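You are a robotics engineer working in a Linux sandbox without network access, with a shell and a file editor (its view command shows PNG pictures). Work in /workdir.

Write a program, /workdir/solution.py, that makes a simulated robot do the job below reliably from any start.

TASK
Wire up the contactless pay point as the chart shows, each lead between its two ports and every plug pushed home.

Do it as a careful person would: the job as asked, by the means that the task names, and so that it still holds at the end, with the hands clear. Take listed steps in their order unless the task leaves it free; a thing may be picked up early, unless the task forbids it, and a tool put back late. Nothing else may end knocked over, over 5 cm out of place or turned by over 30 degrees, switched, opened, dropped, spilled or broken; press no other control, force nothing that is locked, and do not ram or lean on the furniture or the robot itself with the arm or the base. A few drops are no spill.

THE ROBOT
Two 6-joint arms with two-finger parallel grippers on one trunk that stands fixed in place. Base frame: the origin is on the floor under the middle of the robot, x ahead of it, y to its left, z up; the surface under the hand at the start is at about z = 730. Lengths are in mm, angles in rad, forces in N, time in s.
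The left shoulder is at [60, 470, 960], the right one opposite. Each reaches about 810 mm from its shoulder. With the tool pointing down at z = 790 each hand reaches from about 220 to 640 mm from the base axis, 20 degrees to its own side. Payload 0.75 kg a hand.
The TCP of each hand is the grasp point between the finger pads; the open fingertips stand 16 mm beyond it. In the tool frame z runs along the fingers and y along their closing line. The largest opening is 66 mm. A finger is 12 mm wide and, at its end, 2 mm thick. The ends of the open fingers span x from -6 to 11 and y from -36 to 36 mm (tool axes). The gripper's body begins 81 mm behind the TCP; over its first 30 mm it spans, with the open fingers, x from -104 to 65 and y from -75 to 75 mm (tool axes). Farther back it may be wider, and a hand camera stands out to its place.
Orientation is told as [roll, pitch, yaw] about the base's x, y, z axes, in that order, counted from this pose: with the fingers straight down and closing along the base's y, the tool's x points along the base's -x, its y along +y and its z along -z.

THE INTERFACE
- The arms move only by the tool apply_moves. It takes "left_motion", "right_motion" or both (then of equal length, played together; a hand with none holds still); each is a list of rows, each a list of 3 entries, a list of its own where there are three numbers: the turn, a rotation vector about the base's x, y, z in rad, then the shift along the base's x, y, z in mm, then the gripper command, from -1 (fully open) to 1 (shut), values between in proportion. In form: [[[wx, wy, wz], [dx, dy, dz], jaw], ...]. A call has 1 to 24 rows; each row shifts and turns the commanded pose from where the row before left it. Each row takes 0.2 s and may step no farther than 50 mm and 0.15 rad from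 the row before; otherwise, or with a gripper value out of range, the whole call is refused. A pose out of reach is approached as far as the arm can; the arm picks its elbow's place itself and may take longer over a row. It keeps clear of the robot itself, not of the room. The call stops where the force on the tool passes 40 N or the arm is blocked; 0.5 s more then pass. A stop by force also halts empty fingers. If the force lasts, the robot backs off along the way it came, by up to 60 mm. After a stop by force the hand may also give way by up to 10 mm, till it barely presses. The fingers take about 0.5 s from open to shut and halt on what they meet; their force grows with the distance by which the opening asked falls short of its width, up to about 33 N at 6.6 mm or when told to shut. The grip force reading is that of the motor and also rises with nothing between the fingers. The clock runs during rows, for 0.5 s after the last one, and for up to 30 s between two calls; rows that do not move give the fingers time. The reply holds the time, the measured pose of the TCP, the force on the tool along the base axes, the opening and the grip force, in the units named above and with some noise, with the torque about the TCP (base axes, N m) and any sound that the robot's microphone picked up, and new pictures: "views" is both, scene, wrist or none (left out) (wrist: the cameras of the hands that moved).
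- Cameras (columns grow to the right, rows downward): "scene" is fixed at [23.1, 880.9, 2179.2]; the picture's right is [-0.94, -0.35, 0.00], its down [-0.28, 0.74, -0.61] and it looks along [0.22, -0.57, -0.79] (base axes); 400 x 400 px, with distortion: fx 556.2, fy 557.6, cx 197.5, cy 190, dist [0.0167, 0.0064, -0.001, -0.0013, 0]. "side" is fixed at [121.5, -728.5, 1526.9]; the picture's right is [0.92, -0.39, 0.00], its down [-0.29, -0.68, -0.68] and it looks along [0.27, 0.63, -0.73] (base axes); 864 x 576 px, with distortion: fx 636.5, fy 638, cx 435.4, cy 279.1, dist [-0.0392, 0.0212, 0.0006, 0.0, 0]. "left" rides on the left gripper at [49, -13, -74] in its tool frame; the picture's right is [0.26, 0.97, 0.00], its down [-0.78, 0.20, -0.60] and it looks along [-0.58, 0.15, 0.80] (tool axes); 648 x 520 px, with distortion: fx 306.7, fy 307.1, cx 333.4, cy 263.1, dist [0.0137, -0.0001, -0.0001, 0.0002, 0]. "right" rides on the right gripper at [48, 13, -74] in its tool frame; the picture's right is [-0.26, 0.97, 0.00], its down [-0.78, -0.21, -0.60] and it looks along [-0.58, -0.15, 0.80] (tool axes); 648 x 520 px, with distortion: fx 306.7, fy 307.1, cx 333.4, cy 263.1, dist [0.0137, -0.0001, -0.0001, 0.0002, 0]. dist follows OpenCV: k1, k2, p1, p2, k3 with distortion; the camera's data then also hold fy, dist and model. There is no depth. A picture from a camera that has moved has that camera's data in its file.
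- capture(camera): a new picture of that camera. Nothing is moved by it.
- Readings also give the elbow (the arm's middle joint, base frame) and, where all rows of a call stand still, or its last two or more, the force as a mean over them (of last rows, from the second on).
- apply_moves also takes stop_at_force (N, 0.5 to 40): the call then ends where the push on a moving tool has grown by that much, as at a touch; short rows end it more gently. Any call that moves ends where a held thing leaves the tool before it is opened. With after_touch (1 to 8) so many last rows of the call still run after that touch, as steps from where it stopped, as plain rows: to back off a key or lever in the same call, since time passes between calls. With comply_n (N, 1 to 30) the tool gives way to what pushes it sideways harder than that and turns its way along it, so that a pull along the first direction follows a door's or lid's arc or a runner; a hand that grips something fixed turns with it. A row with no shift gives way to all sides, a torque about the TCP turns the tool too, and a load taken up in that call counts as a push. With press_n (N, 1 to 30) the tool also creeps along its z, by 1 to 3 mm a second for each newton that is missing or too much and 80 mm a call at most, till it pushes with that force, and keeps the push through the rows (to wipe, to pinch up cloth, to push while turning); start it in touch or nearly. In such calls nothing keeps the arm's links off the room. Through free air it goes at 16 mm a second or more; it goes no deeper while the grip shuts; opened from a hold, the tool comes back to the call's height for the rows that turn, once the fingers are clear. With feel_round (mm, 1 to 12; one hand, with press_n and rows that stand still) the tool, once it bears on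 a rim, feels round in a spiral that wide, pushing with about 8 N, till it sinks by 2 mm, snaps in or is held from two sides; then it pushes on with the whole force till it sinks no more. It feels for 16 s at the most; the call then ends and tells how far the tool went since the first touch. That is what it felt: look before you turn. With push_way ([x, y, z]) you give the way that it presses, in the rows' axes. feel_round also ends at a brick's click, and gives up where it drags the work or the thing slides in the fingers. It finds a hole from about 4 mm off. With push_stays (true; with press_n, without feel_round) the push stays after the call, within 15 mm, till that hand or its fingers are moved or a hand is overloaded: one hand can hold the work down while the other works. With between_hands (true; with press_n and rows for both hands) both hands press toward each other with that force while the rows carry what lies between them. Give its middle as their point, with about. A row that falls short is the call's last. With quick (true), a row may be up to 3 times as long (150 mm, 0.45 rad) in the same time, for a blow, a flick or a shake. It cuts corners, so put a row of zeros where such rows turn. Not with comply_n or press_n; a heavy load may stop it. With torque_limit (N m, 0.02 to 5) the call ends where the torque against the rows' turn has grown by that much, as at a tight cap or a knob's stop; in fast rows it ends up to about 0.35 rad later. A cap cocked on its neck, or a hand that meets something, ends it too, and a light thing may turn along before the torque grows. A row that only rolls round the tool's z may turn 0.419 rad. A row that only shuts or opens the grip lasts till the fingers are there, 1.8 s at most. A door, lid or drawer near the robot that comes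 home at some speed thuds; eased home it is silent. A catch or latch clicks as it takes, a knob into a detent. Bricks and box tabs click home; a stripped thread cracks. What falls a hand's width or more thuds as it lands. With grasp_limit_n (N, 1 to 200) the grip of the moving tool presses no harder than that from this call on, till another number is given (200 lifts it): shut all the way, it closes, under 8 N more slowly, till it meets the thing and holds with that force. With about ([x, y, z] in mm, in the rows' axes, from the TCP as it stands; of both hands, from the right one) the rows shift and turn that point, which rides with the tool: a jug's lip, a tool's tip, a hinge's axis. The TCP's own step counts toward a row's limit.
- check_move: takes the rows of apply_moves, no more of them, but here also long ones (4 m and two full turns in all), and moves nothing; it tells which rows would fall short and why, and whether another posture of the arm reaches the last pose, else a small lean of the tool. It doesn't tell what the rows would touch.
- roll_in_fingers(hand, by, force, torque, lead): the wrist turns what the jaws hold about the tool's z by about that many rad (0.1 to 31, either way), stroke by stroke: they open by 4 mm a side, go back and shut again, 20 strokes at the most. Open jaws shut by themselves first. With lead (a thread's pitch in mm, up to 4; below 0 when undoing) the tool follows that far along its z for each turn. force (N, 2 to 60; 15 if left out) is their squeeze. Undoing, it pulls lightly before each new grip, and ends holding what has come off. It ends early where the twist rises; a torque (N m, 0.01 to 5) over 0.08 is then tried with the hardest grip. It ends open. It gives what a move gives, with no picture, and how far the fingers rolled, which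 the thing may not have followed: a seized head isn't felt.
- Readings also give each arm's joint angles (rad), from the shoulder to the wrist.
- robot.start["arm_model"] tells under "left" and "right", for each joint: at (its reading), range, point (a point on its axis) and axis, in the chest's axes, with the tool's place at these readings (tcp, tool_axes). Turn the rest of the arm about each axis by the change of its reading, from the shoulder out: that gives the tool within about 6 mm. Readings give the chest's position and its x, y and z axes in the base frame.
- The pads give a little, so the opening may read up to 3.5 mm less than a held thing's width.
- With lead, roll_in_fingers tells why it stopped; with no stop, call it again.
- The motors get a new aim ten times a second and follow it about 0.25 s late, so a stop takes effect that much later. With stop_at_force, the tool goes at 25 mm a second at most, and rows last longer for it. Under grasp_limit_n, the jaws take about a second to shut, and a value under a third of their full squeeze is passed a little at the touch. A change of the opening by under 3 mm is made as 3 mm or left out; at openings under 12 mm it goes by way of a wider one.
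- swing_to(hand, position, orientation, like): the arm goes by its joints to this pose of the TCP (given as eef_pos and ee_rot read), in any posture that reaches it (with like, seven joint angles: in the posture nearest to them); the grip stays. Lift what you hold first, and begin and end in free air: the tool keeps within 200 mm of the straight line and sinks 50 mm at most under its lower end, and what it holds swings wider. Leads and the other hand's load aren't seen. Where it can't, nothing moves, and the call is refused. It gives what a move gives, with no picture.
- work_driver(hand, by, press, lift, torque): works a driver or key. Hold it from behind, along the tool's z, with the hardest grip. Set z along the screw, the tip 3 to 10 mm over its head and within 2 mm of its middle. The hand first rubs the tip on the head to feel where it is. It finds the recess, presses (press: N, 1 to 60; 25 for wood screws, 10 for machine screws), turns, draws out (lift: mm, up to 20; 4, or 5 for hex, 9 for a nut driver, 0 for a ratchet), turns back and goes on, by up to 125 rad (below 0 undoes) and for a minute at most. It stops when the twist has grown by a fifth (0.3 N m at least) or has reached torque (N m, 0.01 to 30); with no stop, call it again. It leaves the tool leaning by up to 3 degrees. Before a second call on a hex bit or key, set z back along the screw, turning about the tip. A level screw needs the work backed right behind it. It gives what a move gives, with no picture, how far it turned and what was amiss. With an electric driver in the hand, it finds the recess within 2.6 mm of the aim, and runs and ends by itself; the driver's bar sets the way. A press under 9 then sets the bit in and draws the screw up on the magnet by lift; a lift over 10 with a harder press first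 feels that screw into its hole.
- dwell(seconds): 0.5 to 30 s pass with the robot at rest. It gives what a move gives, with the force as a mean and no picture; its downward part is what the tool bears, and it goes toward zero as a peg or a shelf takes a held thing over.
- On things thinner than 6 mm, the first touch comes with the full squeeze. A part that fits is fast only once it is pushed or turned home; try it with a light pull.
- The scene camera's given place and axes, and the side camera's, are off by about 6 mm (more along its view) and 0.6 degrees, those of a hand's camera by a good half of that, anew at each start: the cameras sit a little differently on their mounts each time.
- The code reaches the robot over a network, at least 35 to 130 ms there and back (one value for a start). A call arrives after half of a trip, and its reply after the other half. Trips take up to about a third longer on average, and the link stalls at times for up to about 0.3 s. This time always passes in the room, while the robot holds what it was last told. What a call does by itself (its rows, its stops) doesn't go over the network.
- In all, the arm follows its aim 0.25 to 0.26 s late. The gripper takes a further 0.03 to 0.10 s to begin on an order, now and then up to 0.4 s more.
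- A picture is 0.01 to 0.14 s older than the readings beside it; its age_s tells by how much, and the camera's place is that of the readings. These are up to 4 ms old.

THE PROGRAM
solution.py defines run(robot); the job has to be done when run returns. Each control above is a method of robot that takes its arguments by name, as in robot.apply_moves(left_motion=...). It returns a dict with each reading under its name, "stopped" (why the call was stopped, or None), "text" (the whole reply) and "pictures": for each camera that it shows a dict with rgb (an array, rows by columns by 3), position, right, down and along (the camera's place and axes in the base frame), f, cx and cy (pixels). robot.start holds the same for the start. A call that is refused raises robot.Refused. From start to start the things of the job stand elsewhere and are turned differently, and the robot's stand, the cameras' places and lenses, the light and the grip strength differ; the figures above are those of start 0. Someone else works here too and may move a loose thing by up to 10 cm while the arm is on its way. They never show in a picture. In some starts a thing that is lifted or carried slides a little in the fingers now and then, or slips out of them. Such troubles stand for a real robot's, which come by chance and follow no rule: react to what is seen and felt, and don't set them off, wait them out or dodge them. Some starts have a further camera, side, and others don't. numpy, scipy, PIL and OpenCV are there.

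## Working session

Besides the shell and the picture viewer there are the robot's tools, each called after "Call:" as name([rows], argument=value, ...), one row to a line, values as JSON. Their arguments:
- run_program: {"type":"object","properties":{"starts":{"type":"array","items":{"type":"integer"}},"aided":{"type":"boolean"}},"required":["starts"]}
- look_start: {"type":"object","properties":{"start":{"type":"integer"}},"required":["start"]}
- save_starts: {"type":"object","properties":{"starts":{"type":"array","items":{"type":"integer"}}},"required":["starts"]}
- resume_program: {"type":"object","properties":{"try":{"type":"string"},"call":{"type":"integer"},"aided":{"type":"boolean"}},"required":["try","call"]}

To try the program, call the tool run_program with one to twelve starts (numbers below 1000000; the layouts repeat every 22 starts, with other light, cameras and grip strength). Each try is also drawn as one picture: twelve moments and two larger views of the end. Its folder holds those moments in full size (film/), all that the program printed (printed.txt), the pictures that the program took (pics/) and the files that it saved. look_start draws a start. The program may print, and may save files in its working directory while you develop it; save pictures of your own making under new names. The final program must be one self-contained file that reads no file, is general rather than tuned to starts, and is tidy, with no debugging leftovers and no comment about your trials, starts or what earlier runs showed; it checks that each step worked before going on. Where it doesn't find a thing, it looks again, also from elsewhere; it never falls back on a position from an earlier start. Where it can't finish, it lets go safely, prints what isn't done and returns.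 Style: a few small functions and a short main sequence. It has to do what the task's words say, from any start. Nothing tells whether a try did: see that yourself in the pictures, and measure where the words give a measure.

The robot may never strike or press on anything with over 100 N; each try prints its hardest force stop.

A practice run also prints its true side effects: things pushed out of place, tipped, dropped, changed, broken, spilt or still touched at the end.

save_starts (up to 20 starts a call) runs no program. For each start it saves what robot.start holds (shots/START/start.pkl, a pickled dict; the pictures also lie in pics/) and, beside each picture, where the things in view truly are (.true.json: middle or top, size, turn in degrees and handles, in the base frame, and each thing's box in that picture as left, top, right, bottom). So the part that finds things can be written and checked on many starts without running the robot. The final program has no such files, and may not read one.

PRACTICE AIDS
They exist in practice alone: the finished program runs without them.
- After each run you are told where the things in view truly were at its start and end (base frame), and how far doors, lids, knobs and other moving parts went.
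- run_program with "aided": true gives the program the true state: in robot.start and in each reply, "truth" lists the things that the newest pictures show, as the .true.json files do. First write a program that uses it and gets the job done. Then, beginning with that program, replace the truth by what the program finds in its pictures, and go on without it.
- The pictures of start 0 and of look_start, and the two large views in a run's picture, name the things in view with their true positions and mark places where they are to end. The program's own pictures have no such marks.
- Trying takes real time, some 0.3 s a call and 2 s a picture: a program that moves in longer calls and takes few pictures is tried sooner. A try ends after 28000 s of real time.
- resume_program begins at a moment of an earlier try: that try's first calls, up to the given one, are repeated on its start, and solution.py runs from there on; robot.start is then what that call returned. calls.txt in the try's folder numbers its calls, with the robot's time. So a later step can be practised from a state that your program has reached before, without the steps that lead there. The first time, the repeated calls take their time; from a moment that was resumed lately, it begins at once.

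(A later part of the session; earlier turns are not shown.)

```bash
cd /workdir && cat src/e_survey.py src/f_plugs.py
```

```text
# ---------------------------------------------------------------- finding the row and calibrating

def find_row(rig, arm):
    """Try places of the row in a picture from this arm, and take the one at which most marks fit."""
    view, spread = rig.picture(arm), np.array([0.04, 0.04, 0.04, 25, 35, 10])
    guess, best = view.pose, (0, None)
    for shift in [(x, y, 0) for x in (-35, 35) for y in (-150, -50, 50, 150)]:
        view.pose = shifted(guess, shift)
        vote = search_pose(view, spread)
        best = max(best, (vote, view.pose), key=lambda b: b[0])
    if best[0] < 3:
        return False
    view.pose = best[1]
    fit_pose(view, best[1], spread)
    if len(view.points) < 8:
        return False
    rig.row[3:5] -= (view.pose - guess)[:2, 3]
    arm.views.append(view)
    rig.calibrate()
    return True


def rest(rig, arm):
    rig.move(arm, rig.to_row() @ hand_pose([340, arm.sign * 330, 960], 0.15))


def stations(rig, arm):
    """Places along the row from which this hand looks over the table; the first three cover its side."""
    return np.linspace(arm.sign * 340, arm.sign * 60 - rig.row[4], 5)[[0, 2, 4, 3, 1]]


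def overlook(rig, arm, y, x=-185):
    rig.move(arm, hand_pose([x, y, 180], 0.2))
    rig.overviews.append(rig.look(arm, np.repeat([0.013, 4], 3)))
    return rig.overviews[-1]


def survey(rig):
    """Find the row, then look at it from several sides with each hand to learn the arms' errors."""
    wide = np.repeat([0.04, 12], 3)
    for arm in rig.arms:
        rest(rig, arm)
    for arm in rig.arms[::-1]:
        s = arm.sign
        for x, y, z in ((380, 110, 920), (340, 170, 900), (410, 60, 930)):
            rig.move(arm, rig.to_row() @ hand_pose([x, s * y, z], 0.6))
            if len(rig.look(arm, wide).points) >= 6 if rig.arms[1].views else find_row(rig, arm):
                break
        else:
            raise Stuck('the devices were not found')
        middle = -rig.row[4]
        near, far = sorted((y for y, *_ in DEVICES.values() if y * s > 0), key=abs)
        for place, pitch, yaw in (([-150, middle + s * 70, 110], 0.6, 0), ([-100, s * 60 + middle / 2, 75], 0.4, -s * 0.35),
                                  ([-75, near, 60], 0.4, 0), ([-70, far, 55], 0.25, 0),
                                  ([-140, far, 120], 0.25, -s * 0.45)):
            rig.move(arm, hand_pose(place, pitch, yaw))
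            rig.look(arm, wide)
        for n, y in enumerate(stations(rig, arm)):
            overlook(rig, arm, y)
            if n >= 2 and arm.find_fingers():
                break
        rest(rig, arm)
    rig.calibrate()


class Stuck(Exception):
    """A step cannot be finished."""


# ---------------------------------------------------------------- seeing plugs

# A plug's frame: from the middle of its body, x toward its metal tip, z up.
PLUGS = {'usb-c': (14, 9, 6), 'usb-a': (17, 10, 9), 'rj45': (15, 13, 13), 'barrel': (11.8, 11.8, 10)}  # width, height, tip
BODY, BOOT, BEVEL = 29.8, 9, 1.4
KINDS = {'grey': ['usb-a'], 'yellow': ['rj45'], 'green': ['usb-a', 'usb-c'], 'red': ['barrel']}
HUES = {'grey': (-0.23, 0.32), 'yellow': (-0.04, -1.2), 'green': (-1.0, -0.29), 'red': (0.88, 0.16)}  # against the wood
TABLE_X, TABLE_Y = np.arange(-290, -16, 2.0), np.arange(-480, 440, 2.0)


def tint(view, colour):
    """How much each pixel has this lead's colour, from 0 to 1."""
    if colour not in view.tints:
        table = view.sample(view.rgb, grid(TABLE_X[::3], TABLE_Y[::3], 0)).reshape(-1, 3)
        wood = np.median(np.r_[table[table.sum(1) > 170], [[137, 104, 74]]], axis=0)
        light = np.log((cv2.GaussianBlur(np.float32(view.rgb), (0, 0), 0.8) + 4) / np.float32(wood))
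        x, y = np.float32(HUES[colour]) / norm(HUES[colour]) ** 2
        red, blue = light[..., 0] - light[..., 1], light[..., 2] - light[..., 1]
        along, across = red * x + blue * y, red * y - blue * x
        bright = np.clip(4 * (light.mean(2) + (0.65 if colour == 'grey' else 1.5)), 0, 1)
        view.tints[colour] = np.float32(np.clip(1.7 * along - 0.45, 0, 1) * np.clip(2 - 4 * abs(across), 0, 1) * bright)
    return view.tints[colour]


def solids(kind):
    """Points on the hulls of a plug's body and of its boot."""
    width, height, _ = PLUGS[kind]
    ways = np.stack(np.meshgrid(*[[0, 0.5, 1]] * 3), -1).reshape(-1, 3)[1:]
    corner = np.array([BODY, width - 0.3, height - 0.2]) / 2 - BEVEL + BEVEL * ways / norm(ways, axis=1, keepdims=True)
    body = (np.stack(np.meshgrid(*[[-1, 1]] * 3), -1).reshape(-1, 1, 3) * corner).reshape(-1, 3)
    turn = np.linspace(0, 2 * np.pi, 16, endpoint=False)
    boot = [np.c_[0 * turn - BODY / 2 - back, radius * np.cos(turn), radius * np.sin(turn)]
            for back, radius in ((0, 4.1), (2 * BOOT, 1.9))]
    return body, np.concatenate(boot)


def outline(view, place, kind):
    """Points on the plug's edges in the picture, the outward ways there, and which of them lie on its rim."""
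    (body, boot), scale, edges = solids(kind), view.scale(place), []
    width, height, _ = PLUGS[kind]
    flat = [np.float32(view.project(apply(place, cloud))) for cloud in (body, boot)]
    hulls = [cv2.convexHull(f, returnPoints=False)[:, 0] for f in flat]
    lines = [(cloud[a], cloud[b], 1 - part) for part, cloud in enumerate((body, boot))
             for a, b in zip(hulls[part], np.roll(hulls[part], -1))]
    ridge = np.array([-BODY / 2 + 0.4, width / 2 - BEVEL, height / 2 - 0.5])
    for start, end, other in lines + [(ridge, ridge * [1, -1, 1], 1)]:
        a, b = view.project(apply(place, [start, end]))
        count = int(min(norm(b - a) / scale, norm(end - start)) * (1 if other else 0.7))
        for share in (np.arange(count) + 0.5) / max(count, 1):
            point = start + share * (end - start)
            free = cv2.pointPolygonTest(flat[other][hulls[other]], tuple(a + share * (b - a)), True) < -2
            if (free or not other) and point[0] > -BODY / 2 - BOOT:
                edges.append([*point, *((b - a)[::-1] * [1, -1] / norm(b - a)), free and start is not ridge])
    edges = np.reshape(edges, (-1, 6))
    return edges[:, :3], edges[:, 3:5], edges[:, 5]


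def contrast(a, b, level):
    """How clearly two colours differ, where colours are about this level; shade counts for little."""
    size = np.sqrt((level * level).sum(-1)) + 1e-3
    shade = ((a - b) * level).sum(-1) / size
    return np.sqrt(np.maximum(((a - b) ** 2).sum(-1) - 0.9 * shade ** 2, 0)) / (size + 30)


def edges_near(image, spots, normals, reach):
    """Where the colour changes most along each normal, within the reach, and how clear that is (0 to 1)."""
    offsets = np.arange(-reach - 1, reach + 1.1, 0.25)
    profile = values_at(image, spots[:, None] + offsets[:, None] * normals[:, None])
    change = contrast(profile[:, 8:], profile[:, :-8], profile.mean(1, keepdims=True))
    return spots + offsets[4:-4][change.argmax(1), None] * normals, np.clip(change.max(1) / 0.03 - 0.3, 0, 1)


def fit_plug(view, guess, colour, kind, spread):
    """The plug's pose within about the spread round the guess, and the share of its outline that shows there."""
    scale, image = view.scale(guess), cv2.GaussianBlur(np.float32(view.rgb), (0, 0), 0.7)
    points, normals, rim = outline(view, guess, kind)

    def pixels(steps):
        T = guess @ pose(steps[..., :3], steps[..., 3:])
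        return view.project(points @ T[..., :3, :3].swapaxes(-1, -2) + T[..., None, :3, 3])

    def worth(steps, slop):
        sides = pixels(steps) + np.multiply.outer([-1, 1], normals[None] * max(slop * scale, 1))
        inside, outside = (values_at(image, side) for side in sides)
        own, beyond = (values_at(tint(view, colour), side) for side in sides)
        edge = np.minimum(contrast(inside, outside, (inside + outside) / 2) / 0.06, 1)
        return ((0.4 + own) * (0.3 + edge - 0.5 * rim * beyond)).mean(1) - 0.003 * ((steps / spread) ** 2).sum(1)

    def misfit(s):
        miss = ((pixels(s) - edges) * normals).sum(1)
        return np.r_[(0.4 + 0.8 * rim) * clear * miss / np.sqrt(1 + (miss / 0.8) ** 2), s / spread]

    if len(points) < 30:
        return guess, 0
    step = climb(worth, spread, int(150 * np.clip(scale, 1, 3) ** 2), ((1.2, 1.3), (0.6, 1), (0.35, 0.8), (0.2, 0.6), (0.1, 0.5)))[0]
    for reach in (max(scale, 2), 2, 2):
        points, normals, rim = outline(view, guess @ pose(step[:3], step[3:]), kind)
        if len(points) < 30:
            return guess, 0
        edges, clear = edges_near(image, pixels(step), normals, reach)
        step = least_squares(misfit, step, x_scale=spread, max_nfev=8).x
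    near = abs(((pixels(step) - edges) * normals).sum(1)) < 1
    tinted = values_at(tint(view, colour), pixels(step) - np.multiply.outer([max(scale, 2), 5 * scale], normals)).min(0)
    return guess @ pose(step[:3], step[3:]), (clear * near * np.minimum(2.5 * tinted, 1))[rim > 0].mean()


def stencil(yaw):
    """Weights round a plug's middle, seen from above: for its colour on it, against it round about."""
    x, y, _ = abs(np.moveaxis(apply(placed([40, 0, 0]) @ placed([0, 0, 0], yaw=-yaw), grid(*[np.arange(-44, 45, 2.0)] * 2, 0)), -1, 0))
    x -= 40
    on = (abs(x) < 14) & (y < 6) | (abs(x + 22) < 16) & (y < 2.5)
    off = (abs(x) < 20) & (abs(y - 15) < 3) | (abs(x - 32) < 7) & (y < 8) | (abs(x + 28) < 7) & (abs(y - 10) < 3)
    return np.float32(on / on.sum() - off / off.sum())


YAWS = np.linspace(-np.pi, np.pi, 32, endpoint=False)
STENCILS = [stencil(yaw) for yaw in YAWS]
ON_TABLE = np.array([0.02, 0.02, 0.12, 3, 3, 0.7])


def tail(view, place, colour):
    """How clearly a lead leaves the back of the plug, from 0 to 1."""
    across = view.sample(tint(view, colour), apply(place, grid(np.arange(-34, -21.0), np.arange(-12, 13.0), 0)), np.nan)
    return np.clip(np.nan_to_num(2 * np.mean(across[:, 9:16].max(1) - across[:, [0, 2, -3, -1]].mean(1)), nan=0.75), 0, 1)


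def plugs_in(view, colour):
    """The plugs of this colour that lie on the table in a picture: quality, kind and pose."""
    fingers = [np.int32(view.pixels(apply(view.to_hand, FINGER * [1, side, 1]))) for side in (1, -1)]
    top = view.sample(cv2.fillPoly(tint(view, colour).copy(), fingers, 0), grid(TABLE_X, TABLE_Y, 6))
    fits = np.array([cv2.filter2D(top, -1, s) + 0.1 * np.cos(yaw) for s, yaw in zip(STENCILS, YAWS)])
    found = []
    for _ in range(5):
        k, i, j = np.unravel_index(fits.argmax(), fits.shape)
        if fits[k, i, j] < 0.55:
            break
        fits[:, np.hypot(TABLE_X[:, None] - TABLE_X[i], TABLE_Y - TABLE_Y[j]) < 30] = 0
        readings = []
        for kind in KINDS[colour]:
            place = placed([TABLE_X[i], TABLE_Y[j], PLUGS[kind][1] / 2], yaw=YAWS[k])
            place, quality = fit_plug(view, place, colour, kind, ON_TABLE)
            readings.append((quality * tail(view, place, colour), kind, place))
        found.append(max(readings, key=lambda r: r[0]))
    return found
```

```bash
cd /workdir && cat src/g_handle.py src/h_insert.py dev.py
```

```text
# ---------------------------------------------------------------- taking plugs and putting them down

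PITCHES = [0.13, 0.2, 0.26, 0.33, 0.4, 0.47, 0.54, 0.6, 0.66]  # by which the hand may lean forward
CARRY_Z, CARRY_X = 60, -85
LEAD_REACH = 315  # from a port to the lead's other plug, with some slack left
STEADY = np.array([0.015, 0.02, 0.015, 0.8, 1.0, 0.6])  # a plug's place in the fingers just after the grip
SLID = np.array([0.015, 0.15, 0.02, 4, 0.7, 4])
# Ways to take a plug, tried in turn: a sweep of the shut fingers over it, and how much higher than usual they grip.
MANNERS = [([], 0), ([(-50, 0), (40, 0)], 0), ([(0, -25), (0, 35)], 3.5), ([(0, 25), (0, -35)], 0), ([], 3.5)]


class Plug:
    """The plug for a port, its pose, and how it is to be held."""

    def __init__(self, port, place):
        self.port, self.place = port, place
        self.width, self.height, self.tip = PLUGS[port.kind]
        self.arm = self.pitch = self.held = None  # held: its pose in the hand

    def fit(self, view, guess, spread):
        return fit_plug(view, guess, self.port.colour, self.port.kind, spread)

    def grip(self, pitch=None):
        """The hand's pose on the plug: its lower corners just above the table, and clear of the device's top edge."""
        pitch = pitch or self.pitch
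        along = min(4, 6.5 - (0.35 - pitch) * (DEVICES[self.port.device][3] - PORT_Z))
        return hand_pose([along, 0, 0.8 + 6 * np.sin(pitch) - self.height / 2], pitch)

    def nose(self):
        return apply(self.held, [BODY / 2 + self.tip, 0, 0])

    def askew(self):
        """Whether it has turned in the fingers by more than the hand can make up for."""
        return norm(between(inv(self.grip()), self.held)[:3]) > 0.14

    def in_fingers(self):
        return -2.6 < self.arm.opening - self.width < 0.4


def flat(place):
    return placed(place[:3, 3], yaw=np.arctan2(place[1, 0], place[0, 0]))


def aloft(place):
    return placed([min(place[0, 3], CARRY_X), place[1, 3], CARRY_Z], yaw=np.arctan2(place[1, 0], place[0, 0]))


def before_port(port, gap):
    """A plug's pose in line with a port, with this gap between its body and the device."""
    return placed([-BODY / 2 - gap, port.y, PORT_Z])


def strain(rig, arm, plug, pitch, places):
    """How awkward it is to hold the plug at these places: a stretched elbow and a straight wrist count most."""
    worst = 0
    for place in places:
        q, short = rig.joints(arm, flat(place) @ plug.grip(pitch), arm.at)
        if short > 0.5 or min(*(q - arm.limits[0]), *(arm.limits[1] - q)) < 0.04 or q[2] < 0.7 or q[4] < 0.22:
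            return np.inf
        worst = max(worst, (1.3 - q[2]) / 0.15, (0.45 - q[4]) / 0.15)
    return worst ** 2 + ((pitch - 0.35) / 0.17) ** 2


def ways(rig, plug, places):
    """The arms and pitches with which the plug can be held at all these places, the easiest first."""
    strains = {(arm, pitch): strain(rig, arm, plug, pitch, places) for arm in rig.arms for pitch in PITCHES}
    return sorted((way for way in strains if strains[way] < np.inf), key=strains.get)


def grasp(rig, plug, sweep, higher):
    """Come down shut, so that other leads stay outside, open round the plug and close on it."""
    arm = plug.arm
    over = shifted(flat(plug.place), [0, 0, plug.height + 1])
    rig.set_jaws(arm, 0)
    for n, (x, y) in enumerate(sweep):
        hand = over @ pose(shift=[x, y, 0]) @ plug.grip()
        hand[0, 3] = min(hand[0, 3], -25)
        if n == 0:
            rig.move(arm, shifted(hand, [0, 0, 45]))
        rig.move(arm, hand, speed=12)
    rig.move(arm, shifted(over @ plug.grip(), [0, 0, 5]), speed=15)
    rig.settle(arm, over @ plug.grip(), 2)
    rig.set_jaws(arm, plug.width + 14)
    view = rig.look(arm)
    plug.place, quality = plug.fit(view, plug.place, np.array([0.1, 0.05, 0.05, 3, 3, 1.2]))
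    keep(view, 'near', plug, plug.place, quality)
    if quality < 0.25:
        return False
    grip = flat(plug.place) @ plug.grip()
    rig.move(arm, shifted(grip, [0, 0, higher + 6]), speed=10)
    rig.settle(arm, shifted(grip, [0, 0, higher]), 1.4)
    dbg('down', between(grip, rig.where(arm)) * DEG, arm.force)
    rig.set_jaws(arm, 0)
    along, _, up = (plug.grip() @ inv(rig.where(arm)) @ plug.place)[:3, 3]
    plug.held = inv(plug.grip()) @ pose(shift=[along, 0, up])
    dbg('grip', plug.port.colour, plug.port.kind, quality, along, up, arm.opening, plug.width)
    tell(rig, plug, 'gripped', True)
    return plug.in_fingers()


def carry(rig, plug, place, speed=35):
    """Move the held plug to a pose. False if it has left the fingers or is held back."""
    rig.move(plug.arm, place @ inv(plug.held), speed)
    dbg('!short', apart(rig.where(plug.arm) @ plug.held, place)) if apart(rig.where(plug.arm) @ plug.held, place) > 15 else 0
    return plug.in_fingers() and apart(rig.where(plug.arm) @ plug.held, place) < 22


def watch(rig, plug, renew):
    """Look at the held plug, and follow it if it has slid in the fingers. Gives the picture, or None if it isn't there."""
    view = rig.look(plug.arm)
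    hand = view.pose @ plug.arm.to_hand
    (same, quality), slid = (plug.fit(view, hand @ plug.held, spread) for spread in (STEADY, SLID))
    dbg('watch', quality, slid[1], between(hand @ plug.held, same) * DEG, between(hand @ plug.held, slid[0]) * DEG, len(view.points))
    keep(view, 'watch', plug, hand @ plug.held, max(quality, slid[1]))
    if slid[1] > quality + 0.12 or apart(same, hand @ plug.held) > 3:
        dbg('!slid', quality, slid[1])
        plug.held, quality = inv(hand) @ slid[0], slid[1]
    elif renew:
        plug.held = inv(hand) @ same
    tell(rig, plug, 'watched')
    return view if quality > 0.12 else None


def covered(view, plug):
    """Whether another lead lies on the held plug."""
    top = grid(np.linspace(-27, 11, 39), np.linspace(-0.5, 0.5, 15) * (plug.width + 1), plug.height / 2)
    top[:12, :, 1:] *= 0.4  # the boot is thinner
    top = apply(view.pose @ plug.arm.to_hand @ plug.held, top)
    share = max((view.sample(tint(view, colour), top) > 0.5).mean() for colour in HUES if colour != plug.port.colour)
    dbg('!covered', share) if share > 0.02 else 0
    return share > 0.06


def let_go(rig, plug):
    """Open the fingers a little and draw them up and back."""
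    rig.set_jaws(plug.arm, plug.width + 12)
    rig.move(plug.arm, shifted(rig.where(plug.arm), [-12, 0, 50]), speed=15)
    rig.set_jaws(plug.arm, 66)


def put_down(rig, plug, spot):
    """Lay the plug on the table, if it is still held, and let go."""
    dbg('put down', spot[:3, 3]) if plug.in_fingers() else dbg('LOST')
    for place in (rig.where(plug.arm) @ plug.held, spot):
        if plug.in_fingers():
            carry(rig, plug, aloft(place))
    if plug.in_fingers():
        plug.place, low = spot, flat(spot) @ plug.grip()
        low[2, 3] = max(low[2, 3], (spot @ inv(plug.held))[2, 3])
        rig.move(plug.arm, shifted(low, [0, 0, 10]), speed=15)
        rig.settle(plug.arm, shifted(low, [0, 0, 1.5]), 2.5)
    let_go(rig, plug)


def clear_spots(rig, plug, x, y):
    """Places on the table for the plug, those first that are free of leads and near this one."""
    table, taken = grid(TABLE_X, TABLE_Y, 3), np.full((len(TABLE_X), len(TABLE_Y)), 0.3, np.float32)
    for view in rig.overviews[-12:]:
        leads = np.max([tint(view, colour) * (0.3 if colour == plug.port.colour else 1) for colour in HUES], axis=0)
        taken = np.where(view.sample(view.gray, table) > 55, view.sample(leads, table), taken)
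    cost = cv2.GaussianBlur(cv2.blur(taken, (19, 27)), (0, 0), 3) + norm(table[..., :2] - [x, y], axis=2) / 2000
    cost[(TABLE_X > -75) | (TABLE_X < 320 - rig.row[3])] = np.inf
    cost[norm(table[..., :2] - [0, far_end(plug.port).y], axis=2) > LEAD_REACH] = np.inf
    for i, j in zip(*np.unravel_index(np.argsort(cost[::4, ::4], axis=None)[:250], cost[::4, ::4].shape)):
        yield placed([TABLE_X[4 * i], TABLE_Y[4 * j], plug.height / 2])


def resting_place(rig, plug):
    """A clear spot from which an arm can take the plug to its port, even if its lead swings it round."""
    onward = ways(rig, plug, [before_port(plug.port, -5)])
    onward = [way for way in onward if way[0] is plug.arm] or onward
    other = onward[0][0]
    near = (-110, plug.place[1, 3]) if other is plug.arm else (370 - rig.row[3], other.sign * 35 - rig.row[4])
    for swing in (0.8, 0.5, 0):
        for spot in clear_spots(rig, plug, *near):
            swung = spot @ pose([0, 0, other.sign * swing])
            if (strain(rig, plug.arm, plug, plug.pitch, [spot]) < 14
                    and any(strain(rig, arm, plug, pitch, [swung]) < 14 for arm, pitch in onward[:3])):
                return spot
    return placed([min(plug.place[0, 3], CARRY_X), plug.place[1, 3], plug.height / 2])


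# ---------------------------------------------------------------- plugging in

IN_PORT = np.array([0.02, 0.02, 0.02, 4, 0.5, 0.4])
HALF_OUT = np.array([0.03, 0.08, 0.15, 5, 3, 1.5])
OFFSETS = [(0, 0), (0, 0), (0, 1.6), (0, -1.6), (1.8, 0), (-1.8, 0), (0, 3.2), (0, -3.2)]  # sideways and up, in turn


def push_in(rig, plug, line):
    """Lead the tip in along this line and press ever harder while it goes on. Gives whether it snapped, and how deep."""
    def tip():
        return apply(rig.where(arm), plug.nose())

    def press(force):
        rig.press(arm, lag, shifted(hand, tip() - apply(hand, plug.nose())), plug.nose(), force)
        note(rig, plug, f'F{force}')
        depths.append(tip()[0])

    arm, snaps, hand = plug.arm, rig.snaps, line @ inv(plug.held)
    for depth in (-16, -12, -9, -6, -3.5, -1.2, 2.2):
        lag = arm.aim - arm.q
        rig.nudge(arm, ([depth, *line[1:3, 3]] - tip()) * [1, 0.5, 0.5])
        note(rig, plug, depth)
    depths = [tip()[0]] * 2
    for force in range(4, 36, 4):
        stalled = force > 12 + 4 * max(depths[-1] - 1, 0) and depths[-1] - depths[-3] < 0.5
        if rig.reply['stopped'] or stalled or depths[-1] > plug.tip + 4:
            break
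        if rig.snaps > snaps:  # the snap comes a little before the end
            if norm(arm.force) < 29:
                press(force - 1)
            break
        press(force)
    if not rig.reply['stopped']:
        rig.press(arm, lag - arm.slack, rig.where(arm), plug.nose(), 0)
        arm.slack = np.zeros(6)
    note(rig, plug, 'relax')
    return rig.snaps > snaps, depths[-1]


def plug_in(rig, plug):
    """Carry the lifted plug to its port and push it home. False if it has to be taken anew."""
    arm, port, jams = plug.arm, plug.port, 0
    if not all(carry(rig, plug, place) for place in (aloft(before_port(port, 0)), before_port(port, plug.tip + 40))):
        return False
    watch(rig, plug, False)
    for n, offset in enumerate(OFFSETS):
        line = shifted(before_port(port, plug.tip + 20), [0, *offset])
        if jams == 3 or plug.askew() or not carry(rig, plug, line) or not watch(rig, plug, False) or plug.askew():
            break
        home, depth = push_in(rig, plug, line)
        dbg('OUTCOME', port.colour, port.device, offset, 'home' if home else 'jammed' if depth > 3 else 'missed', depth)
        if home:
            return True
        jams += depth > 3
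        if depth < 3 and n == 0:  # the touch tells how far the plug is from the camera
            ray = (rig.where(arm) @ inv(arm.to_hand) - rig.where(arm) @ plug.held)[:3, 3]
            plug.held = plug.held @ pose(shift=ray / ray[0] * np.clip(0.5 - depth, -2.5, 2.5) * 0.8)
        tell(rig, plug, 'stuck', True)
        rig.move(arm, shifted(rig.where(arm), [-depth - 32, 0, 0]), speed=8)
    return False


def plug_at(rig, port):
    """The plug that shows in this port, straight or askew, or None."""
    plug = Plug(port, before_port(port, 1))
    arm, pitch = ways(rig, plug, [plug.place])[0]
    make_way(rig, arm)
    for x, aside, z in ((-65, 0, 75), (-55, 12, 90)):
        rig.move(arm, hand_pose([x, port.y + arm.sign * aside, z], pitch))
        view = rig.look(arm)
        straight, askew = (plug.fit(view, plug.place, spread) for spread in (IN_PORT, HALF_OUT))
        place, quality = askew if askew[1] > straight[1] + 0.2 else straight
        keep(view, 'seated', plug, place, quality)
        dbg('seated', port.colour, port.device, straight[1], askew[1], quality, between(before_port(port, 0), place) * DEG)
        if quality > 0.45:
            return Plug(port, place)
    return None


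def is_home(plug):
    return plug is not None and plug.place[0, 3] > -BODY / 2 - 2.8 and abs(plug.place[1, 0]) < 0.1


# ---------------------------------------------------------------- the job

def loose_plug(views, port, least=0.55):
    """The plug for this port that lies on the table in these pictures; of two, the one on the port's side."""
    found = sorted((f for view in views for f in plugs_in(view, port.colour) if f[0] > least), key=lambda f: -f[0])
    ends = []
    for quality, kind, place in found:
        if quality > found[0][0] - 0.35 and all(norm((place - other)[:2, 3]) > 25 for _, other in ends):
            ends.append((kind, place))
    side = port.y - far_end(port).y
    places = [place for kind, place in ends[:2] if kind == port.kind]
    return Plug(port, max(places, key=lambda place: side * place[1, 3])) if places else None


def search(rig, port, y, tries):
    """Look over the table for the port's plug, nearest to this y first; later tries look from elsewhere."""
    for arm, at in sorted(((arm, at) for arm in rig.arms for at in stations(rig, arm)[:3]), key=lambda s: abs(s[1] - y)):
        make_way(rig, arm)
        view = overlook(rig, arm, at, (-185, -230, -150)[tries % 3])
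        if plug := loose_plug([view], port, 0.55 if tries < 2 else 0.4):
            return plug
    return None


def seen_again(view, plug):
    """The plug where it was expected, even if it shows poorly, or else one that shows well."""
    for quality, kind, place in plugs_in(view, plug.port.colour):
        if quality > 0.35 and kind == plug.port.kind and norm((place - plug.place)[:2, 3]) < 25:
            return Plug(plug.port, place)
    return loose_plug([view], plug.port)


def make_way(rig, arm):
    for other in rig.arms:
        if other is not arm and rig.where(other)[2, 3] < 200:
            rest(rig, other)


def approach(rig, plug):
    """Choose a hand and bring it above and behind the plug, following it if it has moved. False if it doesn't show."""
    for _ in range(3):
        direct = ways(rig, plug, [before_port(plug.port, -5), plug.place])
        choice = direct or ways(rig, plug, [plug.place])
        dbg('=====', plug.port.colour, plug.port.device, brief(plug), choice and (choice[0][0].side, choice[0][1]), '' if direct else 'relay')
        if not choice:
            return False
        plug.arm, plug.pitch = choice[0]
        make_way(rig, plug.arm)
        if not direct:
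            overlook(rig, plug.arm, stations(rig, plug.arm)[2])
        rig.move(plug.arm, shifted(flat(plug.place) @ pose(shift=[-35, 0, 0]) @ plug.grip(), [0, 0, 65]))
        rig.overviews.append(rig.look(plug.arm))
        seen = seen_again(rig.overviews[-1], plug)
        keep(rig.overviews[-1], 'hover', plug, (seen or plug).place, seen is not None)
        if seen is None:
            dbg('!unseen')
            return False
        expected, plug.place = plug.place, seen.place
        if apart(expected, plug.place) < 15:
            return True
    return False


def deliver(rig, plug, fussy):
    """Lift the gripped plug and plug it in, or else lay it where it can be taken anew. Tells which it was."""
    view = carry(rig, plug, aloft(plug.place)) and watch(rig, plug, True)
    if view and fussy and covered(view, plug):
        put_down(rig, plug, plug.place)
        return 'covered'
    if view and strain(rig, plug.arm, plug, plug.pitch, [before_port(plug.port, -5)]) < np.inf and plug_in(rig, plug):
        let_go(rig, plug)
        return 'in'
    held = plug.in_fingers()
    put_down(rig, plug, resting_place(rig, plug) if held else plug.place)
    return 'laid' if held else 'lost'


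def reseat(rig, plug):
    """Take a plug that sits only part way in its port, draw it out and push it in again."""
    dbg('===== reseat')
    plug.arm, plug.pitch = ways(rig, plug, [before_port(plug.port, -5)])[0]
    if grasp(rig, plug, [], 0) and carry(rig, plug, before_port(plug.port, plug.tip + 30), speed=8):
        deliver(rig, plug, False)
    else:
        let_go(rig, plug)


def connect(rig, port):
    """Get this port's plug pushed home, with several tries."""
    note(rig, None, port)
    plug, y, troubles = loose_plug(rig.overviews[:10], port), port.y, 0
    for tries in range(10):
        plug = plug or search(rig, port, y, tries)
        if plug is None or not approach(rig, plug):
            y, plug = plug.place[1, 3] if plug else y, None
            continue
        if grasp(rig, plug, *MANNERS[troubles % len(MANNERS)]):
            outcome = deliver(rig, plug, troubles < 4)
        else:
            outcome = 'missed'
            let_go(rig, plug)
        troubles += outcome in ('missed', 'covered')
        if outcome in ('in', 'lost'):
            y, plug = rig.where(plug.arm)[1, 3], None
            if plug_at(rig, port):
                return


def run(robot):
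    rig, faults = Rig(robot), dict.fromkeys(PORTS)
    note(rig, None, None)
    try:
        survey(rig)
        dbg('row', rig.row)
        for _ in range(3):
            for port, plug in faults.items():
                reseat(rig, plug) if plug else connect(rig, port)
            dbg('===== check')
            faults = {port: plug for port in PORTS if not is_home(plug := plug_at(rig, port))}
            if not faults:
                break
    except (Stuck, robot.Refused) as trouble:
        print('stopped:', trouble)
    for port in faults:
        print(f'not done: the {port.colour} lead is not home in {port.device} {port.label}')
    for arm in rig.arms:
        rig.set_jaws(arm, 66)
        rest(rig, arm)
    finale(rig)


import pickle as _pk, time as _time, traceback as _tb, os as _os
DEG=np.array([57.3,57.3,57.3,1,1,1])
_LOG=open('dev.txt','w',buffering=1) if __name__!='lib' else None
def _f(x):
    if isinstance(x,np.ndarray): return '['+' '.join(f'{v:.1f}' for v in x.ravel())+']'
    if isinstance(x,(float,np.floating)): return f'{x:.2f}'
    return x
def dbg(*a):
    if _LOG: print(*map(_f,a),file=_LOG)
_n=[0]
def keep(view,tag,plug,place,q):
    if not _LOG: return
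    _n[0]+=1
    if tag in('hover','seated'): dbg(f'  v{_n[0]:03d}',tag)
    _pk.dump((dict(view.__dict__,gray=None,tints=None),dict(place=place,kind=plug.port.kind,colour=plug.port.colour,q=q)),open(f'v{_n[0]:03d}_{tag}.pkl','wb'))
def tell(rig,plug,tag,snap=False):
    arm=plug.arm
    if snap:
        v=rig.picture(arm);keep(v,tag,plug,v.pose@arm.to_hand@plug.held,0)
    T=inv(rig.to_row())@rig.where(arm)@plug.held;c=apply(T,[(plug.tip-10)/2,0,0])
    ts=[t for t in rig.reply.get('truth',[]) if t['name']==plug.port.colour+' plug']
    if ts:
        t=min(ts,key=lambda t:norm(t['centre']-c))
        dbg(f'  v{_n[0]:03d}',tag,'truth-est',t['centre']-c,'tilt',t['tilt'],'est pitch',float(-np.degrees(np.arcsin((inv(plug.grip())@inv(plug.held)@inv(plug.grip())@plug.grip())[2,0]*0+T[2,0]))),'op',arm.opening)
    else: dbg(f'  v{_n[0]:03d}',tag)
def brief(p): return (round(p.place[0,3]),round(p.place[1,3]),round(np.degrees(np.arctan2(p.place[1,0],p.place[0,0]))))
class _Count:
    def __init__(s,r): s.r,s.n,s.start,s.Refused=r,0,r.start,r.Refused
    def __getattr__(s,k):
        def f(**kw):
            s.n+=1;return getattr(s.r,k)(**kw)
        return f
def _slim(v,img):
    w=View.__new__(View);w.__dict__.update(v.__dict__,gray=None,tints={},rgb=v.rgb if img else None);return w
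def note(rig,plug,tag):
    if plug is None:
        if tag is None: rig.robot=_Count(rig.robot);return
        arms=[dict(a.__dict__,views=[_slim(v,0).__dict__ for v in a.views]) for a in rig.arms]
        ov=rig.overviews[:10]+rig.overviews[10:][-12:]
        i=PORTS.index(tag);dbg('##### port',i,'call',rig.robot.n)
        _pk.dump(dict(arms=arms,row=rig.row,ov=[_slim(v,1).__dict__ for v in ov],n=rig.robot.n),open(f'state{i}_{rig.robot.n}.pkl','wb'));return
    arm=plug.arm;T=rig.where(arm)
    dbg('   ',tag,apply(T,plug.nose())-[0,plug.port.y,PORT_Z],between(np.eye(4),T@plug.held)[:3]*57.3,arm.force,round(norm(between(arm.chain(arm.q)[0],arm.chain(arm.aim)[0])[3:])),[l for l in rig.reply['text'].split('\n') if l.startswith('heard')] or '',(rig.reply['stopped'] or '')[:70])
def finale(rig):
    dbg('END',rig.reply['clock'],_time.process_time())
def _view(d):
    v=View.__new__(View);v.__dict__.update(d)
    if v.rgb is not None: v.gray=cv2.cvtColor(v.rgb,cv2.COLOR_RGB2GRAY).astype(np.float32)
    return v
def restore(robot,f):
    s=_pk.load(open(f,'rb'));rig=Rig.__new__(Rig);rig.robot=_Count(robot);rig.robot.n=s['n'];rig.reply=robot.start;rig.snaps=0;rig.row=s['row'];rig.arms=[]
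    rig.overviews=[_view(d) for d in s['ov']]
    for d in s['arms']:
        a=Arm.__new__(Arm);a.__dict__.update(d,views=[_view(v) for v in d['views']]);rig.arms.append(a)
    return rig
```

```bash
cd /workdir && cat ed.py summ.py t24.py t42.py vv.py && ls runs | tail -15 && du -sh runs && df -h /workdir | tail -1 && grep -n "=====\|!\|grip\|put down\|LOST" runs/020_start58/dev.txt | tail -50
```

```text
def sub(f,a,b):
    f='/workdir/src/'+f if '/' not in f and f!='dev.py' else f
    s=open(f).read();assert s.count(a)==1,(f,s.count(a),a);open(f,'w').write(s.replace(a,b))
def cut(f,a,b,new):
    f='/workdir/src/'+f
    s=open(f).read();i=s.index(a);j=s.index(b,i+1) if b else len(s);open(f,'w').write(s[:i]+new+s[j:])
import sys,glob,re
for d in sorted(glob.glob(f'runs/{sys.argv[1]}*'),key=lambda d:int(d.split('start')[-1])):
    try: L=open(d+'/dev.txt').read().split('\n')
    except: continue
    brief=len(sys.argv)>2
    print('##',d[5:],L[0][17:],L[-2][:30],open(d+'/printed.txt').read()[:300].replace('\n',' ') if glob.glob(d+'/printed.txt') else '');o='';cur=None
    def flush():
        if o and not(brief and o.count('|')==1 and o.count('>')==1 and ' home' in o and '!' not in o and 'put' not in o): print(o)
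    for i,l in enumerate(L):
        if l.startswith('##### port'): flush();t=l.split();o=f'p{t[2]}@{t[4]}'
        elif l.startswith('===== check'): flush();o='check'
        elif l.startswith('====='):
            o+=' '+re.sub(r"[',\[\]()]|till |receipt |reader | pack|eft|ight|green|grey|yellow|red|hub|dock|battery|printer|router",'',l[6:]).strip().replace(' ',',')
        elif l.startswith('  v') and 'hover' in l: o+=':'+l.split()[0][1:]
        elif l.startswith('grip'): t=l.split();o+=f' |q{t[3]} up{float(t[5]):.1f}'+(f' OP{t[6]}' if not -2.6<float(t[6])-float(t[7])<.4 else '')
        elif l.startswith('    -1.2'): pre=re.search(r'\[\S+ (.*?)\]',l)[1]
        elif l.startswith('OUTCOME'):
            F=[x for x in L[max(i-12,0):i-1] if x.startswith('    ')][-1];t=l.split()
            o+=f' >{t[-2][:4]} {F.split()[0]}'+re.search(r'\[.*?\]',F)[0]+('STOP' if 'stopped' in F else '')
        elif l.startswith('seated'): o+=' S'+re.search(r"(\d\.\d\d) \[",l)[1]+'/'+l.split()[-3]
        elif l.startswith(('moved','put','LOST','SLID','!')): o+=' '+re.sub(r"[',]",'',l)
    flush()
import sys,glob
from vv import *
fs=[]
for a in sys.argv[3:]: fs+=sorted(glob.glob('runs/'+a))
size=int(sys.argv[2]);ims=[]
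for f in fs:
    v,kw=loadv(f)
    ims.append(crop(v,kw['place'],kw['kind'],f"{f.split('/')[1][9:]} {f.split('/')[-1][1:9]} {kw['q']:.2f}",size))
montage(ims,int(sys.argv[1]))
from vv import *
def parts(v,place,colour,kind):
    scale,image=v.scale(place),cv2.GaussianBlur(np.float32(v.rgb),(0,0),.7)
    P,N,rim=outline(v,place,kind);px=v.project(apply(place,P));e,clear=edges_near(image,px,N,2)
    near=abs(((px-e)*N).sum(1))<1;near2=abs(((px-e)*N).sum(1))<1.6
    t=values_at(tint(v,colour),px-np.multiply.outer([max(scale,2),5*scale],N)).min(0);r=rim>0
    c=v.project(place[:3,3]).astype(int)
    table=v.sample(v.rgb,grid(TABLE_X[::3],TABLE_Y[::3],0)).reshape(-1,3);wood=np.median(np.r_[table[table.sum(1)>170],[[137,104,74]]],axis=0)
    return f'clear {clear[r].mean():.2f} near {near[r].mean():.2f} {near2[r].mean():.2f} tint {np.minimum(2.5*t,1)[r].mean():.2f} rgb {image[c[1],c[0]].round()} wood {wood}'
for f in sorted(glob.glob('runs/0[12][09]*/v*_[snw][eat]*.pkl')):
    v,kw=loadv(f)
    if 0.05<kw['q']<.5 and 'start58/v03' not in f: print(f[14:],kw['colour'],f"{kw['q']:.2f}",parts(v,kw['place'],kw['colour'],kw['kind']))
print('empty grey ports')
o=[]
for f in sorted(glob.glob('runs/020*/v0[0-3]*_seated.pkl')):
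    v,kw=loadv(f)
    if kw['kind']=='usb-a' and kw['colour']=='green':
        o.append([round(fit_plug(v,before_port(PORTS[4],1),'grey','usb-a',s)[1],2) for s in (IN_PORT,HALF_OUT)])
for f in sorted(glob.glob('runs/020*/v01[5-7]_hover.pkl')):
    v,kw=loadv(f)
    if kw['colour']=='grey': o.append(['p']+[round(fit_plug(v,before_port(PORTS[2],1),'grey','usb-a',s)[1],2) for s in (IN_PORT,HALF_OUT)])
print(str(o).replace('np.float64',''))
import pickle,glob,sys,numpy as np,cv2
from util import grid as montage
import lib
from lib import *
def loadv(f):
    d,kw=pickle.load(open(f,'rb'))
    v=View.__new__(View);v.__dict__.update(d);v.tints={};v.gray=cv2.cvtColor(v.rgb,cv2.COLOR_RGB2GRAY).astype(np.float32)
    if '/007' in f or '/009' in f:
        v.pose=shifted(v.pose,[0,0,1.1])
        if 'hand' in kw: kw['hand']=shifted(kw['hand'],[0,0,1.1])
    return v,kw
def upv(v): return np.ascontiguousarray(v.rgb[::-1,::-1,::-1])
if __name__=='__main__':
    fs=[]
    for a in sys.argv[4:]: fs+=sorted(glob.glob(f'runs/{sys.argv[1]}*/{a}'))
    montage([upv(loadv(f)[0]) for f in fs],int(sys.argv[2]),sc=float(sys.argv[3]),labels=[f.split('/')[-1] for f in fs])
def crop(v,T,kind,txt='',size=130,marg=32):
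    c=v.project(T[:3,3]);w=int(marg*307/norm(v.pose[:3,3]-T[:3,3]));c=np.clip(c,0,[647,519]).astype(int)
    im=np.pad(v.rgb[:,:,::-1],((w,w),(w,w),(0,0)))[c[1]:c[1]+2*w,c[0]:c[0]+2*w];sc=size/(2*w)
    im=cv2.resize(im,(size,size),interpolation=cv2.INTER_CUBIC)
    P=outline(v,T,kind)[0]
    for p in P: cv2.circle(im,tuple(np.round((v.project(apply(T,p))-c+w+.5)*sc-.5).astype(int)),0 if size<200 else 1,(255,0,255),-1)
    im=np.ascontiguousarray(im[::-1,::-1]);cv2.putText(im,txt,(2,11),0,.38,(0,255,255),1,cv2.LINE_AA);return im
016_start12
017_start12
018_start12
019_start50
019_start54
020_start52
020_start53
020_start55
020_start57
020_start58
020_start59
020_start60
020_start61
020_start62
020_start63
5.3G	runs
/dev/vda        252G  7.0G   75G   9% /
3:===== green reader dock (-160, 330, 30) ('left', 0.33) 
6:grip green usb-c 0.97 0.87 -1.11 12.70 14
7:  v003 gripped
32:===== red battery pack (-144, -323, -19) ('right', 0.2) 
35:grip red barrel 0.78 -1.19 -0.75 10.80 11.80
36:  v010 gripped
61:===== grey receipt printer (-115, 160, -25) ('left', 0.54) 
64:grip grey usb-a 0.70 -1.31 0.04 15.80 17
65:  v017 gripped
91:===== green till hub (-100, 231, 30) ('left', 0.33) relay
93:===== green till hub (-59, 218, 3) ('left', 0.33) relay
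96:grip green usb-a 0.99 -2.16 -4.13 15.80 17
97:  v025 gripped
100:put down [-138.0 104.0 5.0]
101:===== green till hub (-138, 104, 0) ('right', 0.66) 
103:!unseen
104:===== green till hub (-121, 116, -32) ('left', 0.4) relay
107:grip green usb-a 0.41 -1.38 0.22 16.10 17
108:  v030 gripped
110:!slid 0.15 0.71
112:put down [-162.0 112.0 5.0]
113:===== green till hub (-162, 112, 0) ('right', 0.66) 
115:!unseen
116:===== green till hub (-151, 114, -19) ('right', 0.6) 
119:grip green usb-a 0.28 -0.93 -0.21 15.80 17
120:  v035 gripped
126:!slid 0.38 0.85
128:put down [-114.0 88.0 5.0]
129:===== green till hub (-114, 88, 0) ('right', 0.66) 
```

```bash
cd /workdir && python vv.py 020_start58 4 0.45 'v02[3-9]*' 'v03[0-9]*' && sed -n 88,135p runs/020_start58/dev.txt | cut -c1-150
```

```text
  v021 seated
seated grey receipt printer 1.00 1.00 1.00 [0.0 -0.2 0.0 -0.8 0.2 0.1]
##### port 3 call 154
===== green till hub (-100, 231, 30) ('left', 0.33) relay
  v022 hover
===== green till hub (-59, 218, 3) ('left', 0.33) relay
  v023 hover
down [-0.4 -0.5 0.2 2.7 -2.1 4.6] [-9.8 9.1 11.4]
grip green usb-a 0.99 -2.16 -4.13 15.80 17
  v025 gripped
watch 0.85 0.83 [0.2 0.5 -0.7 1.7 0.7 0.5] [0.2 0.9 -0.9 1.7 0.6 0.6] 0
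  v026 watched
put down [-138.0 104.0 5.0]
===== green till hub (-138, 104, 0) ('right', 0.66) 
  v027 hover
!unseen
===== green till hub (-121, 116, -32) ('left', 0.4) relay
  v028 hover
down [-0.1 -0.0 -0.4 0.4 -1.1 -0.1] [-1.4 1.5 2.7]
grip green usb-a 0.41 -1.38 0.22 16.10 17
  v030 gripped
watch 0.15 0.71 [-0.0 0.5 -0.2 1.6 1.2 0.8] [9.0 19.7 1.7 -5.6 2.4 4.3] 4
!slid 0.15 0.71
  v031 watched
put down [-162.0 112.0 5.0]
===== green till hub (-162, 112, 0) ('right', 0.66) 
  v032 hover
!unseen
===== green till hub (-151, 114, -19) ('right', 0.6) 
  v033 hover
down [0.3 -0.3 -0.0 0.0 1.1 0.8] [-1.9 -3.6 3.1]
grip green usb-a 0.28 -0.93 -0.21 15.80 17
  v035 gripped
watch 0.14 0.20 [0.6 1.1 -0.8 -1.6 -0.8 -1.5] [7.1 23.3 0.1 -1.6 0.2 4.0] 3
  v036 watched
watch 0.41 0.50 [-0.0 -0.2 0.2 0.0 0.0 -0.0] [-0.1 16.4 -0.5 2.1 0.1 5.7] 3
  v037 watched
watch 0.38 0.85 [0.0 -0.1 -0.5 0.0 0.4 -0.1] [-0.1 21.5 -0.2 2.5 -0.0 4.2] 4
!slid 0.38 0.85
  v038 watched
put down [-114.0 88.0 5.0]
===== green till hub (-114, 88, 0) ('right', 0.66) 
  v039 hover
```

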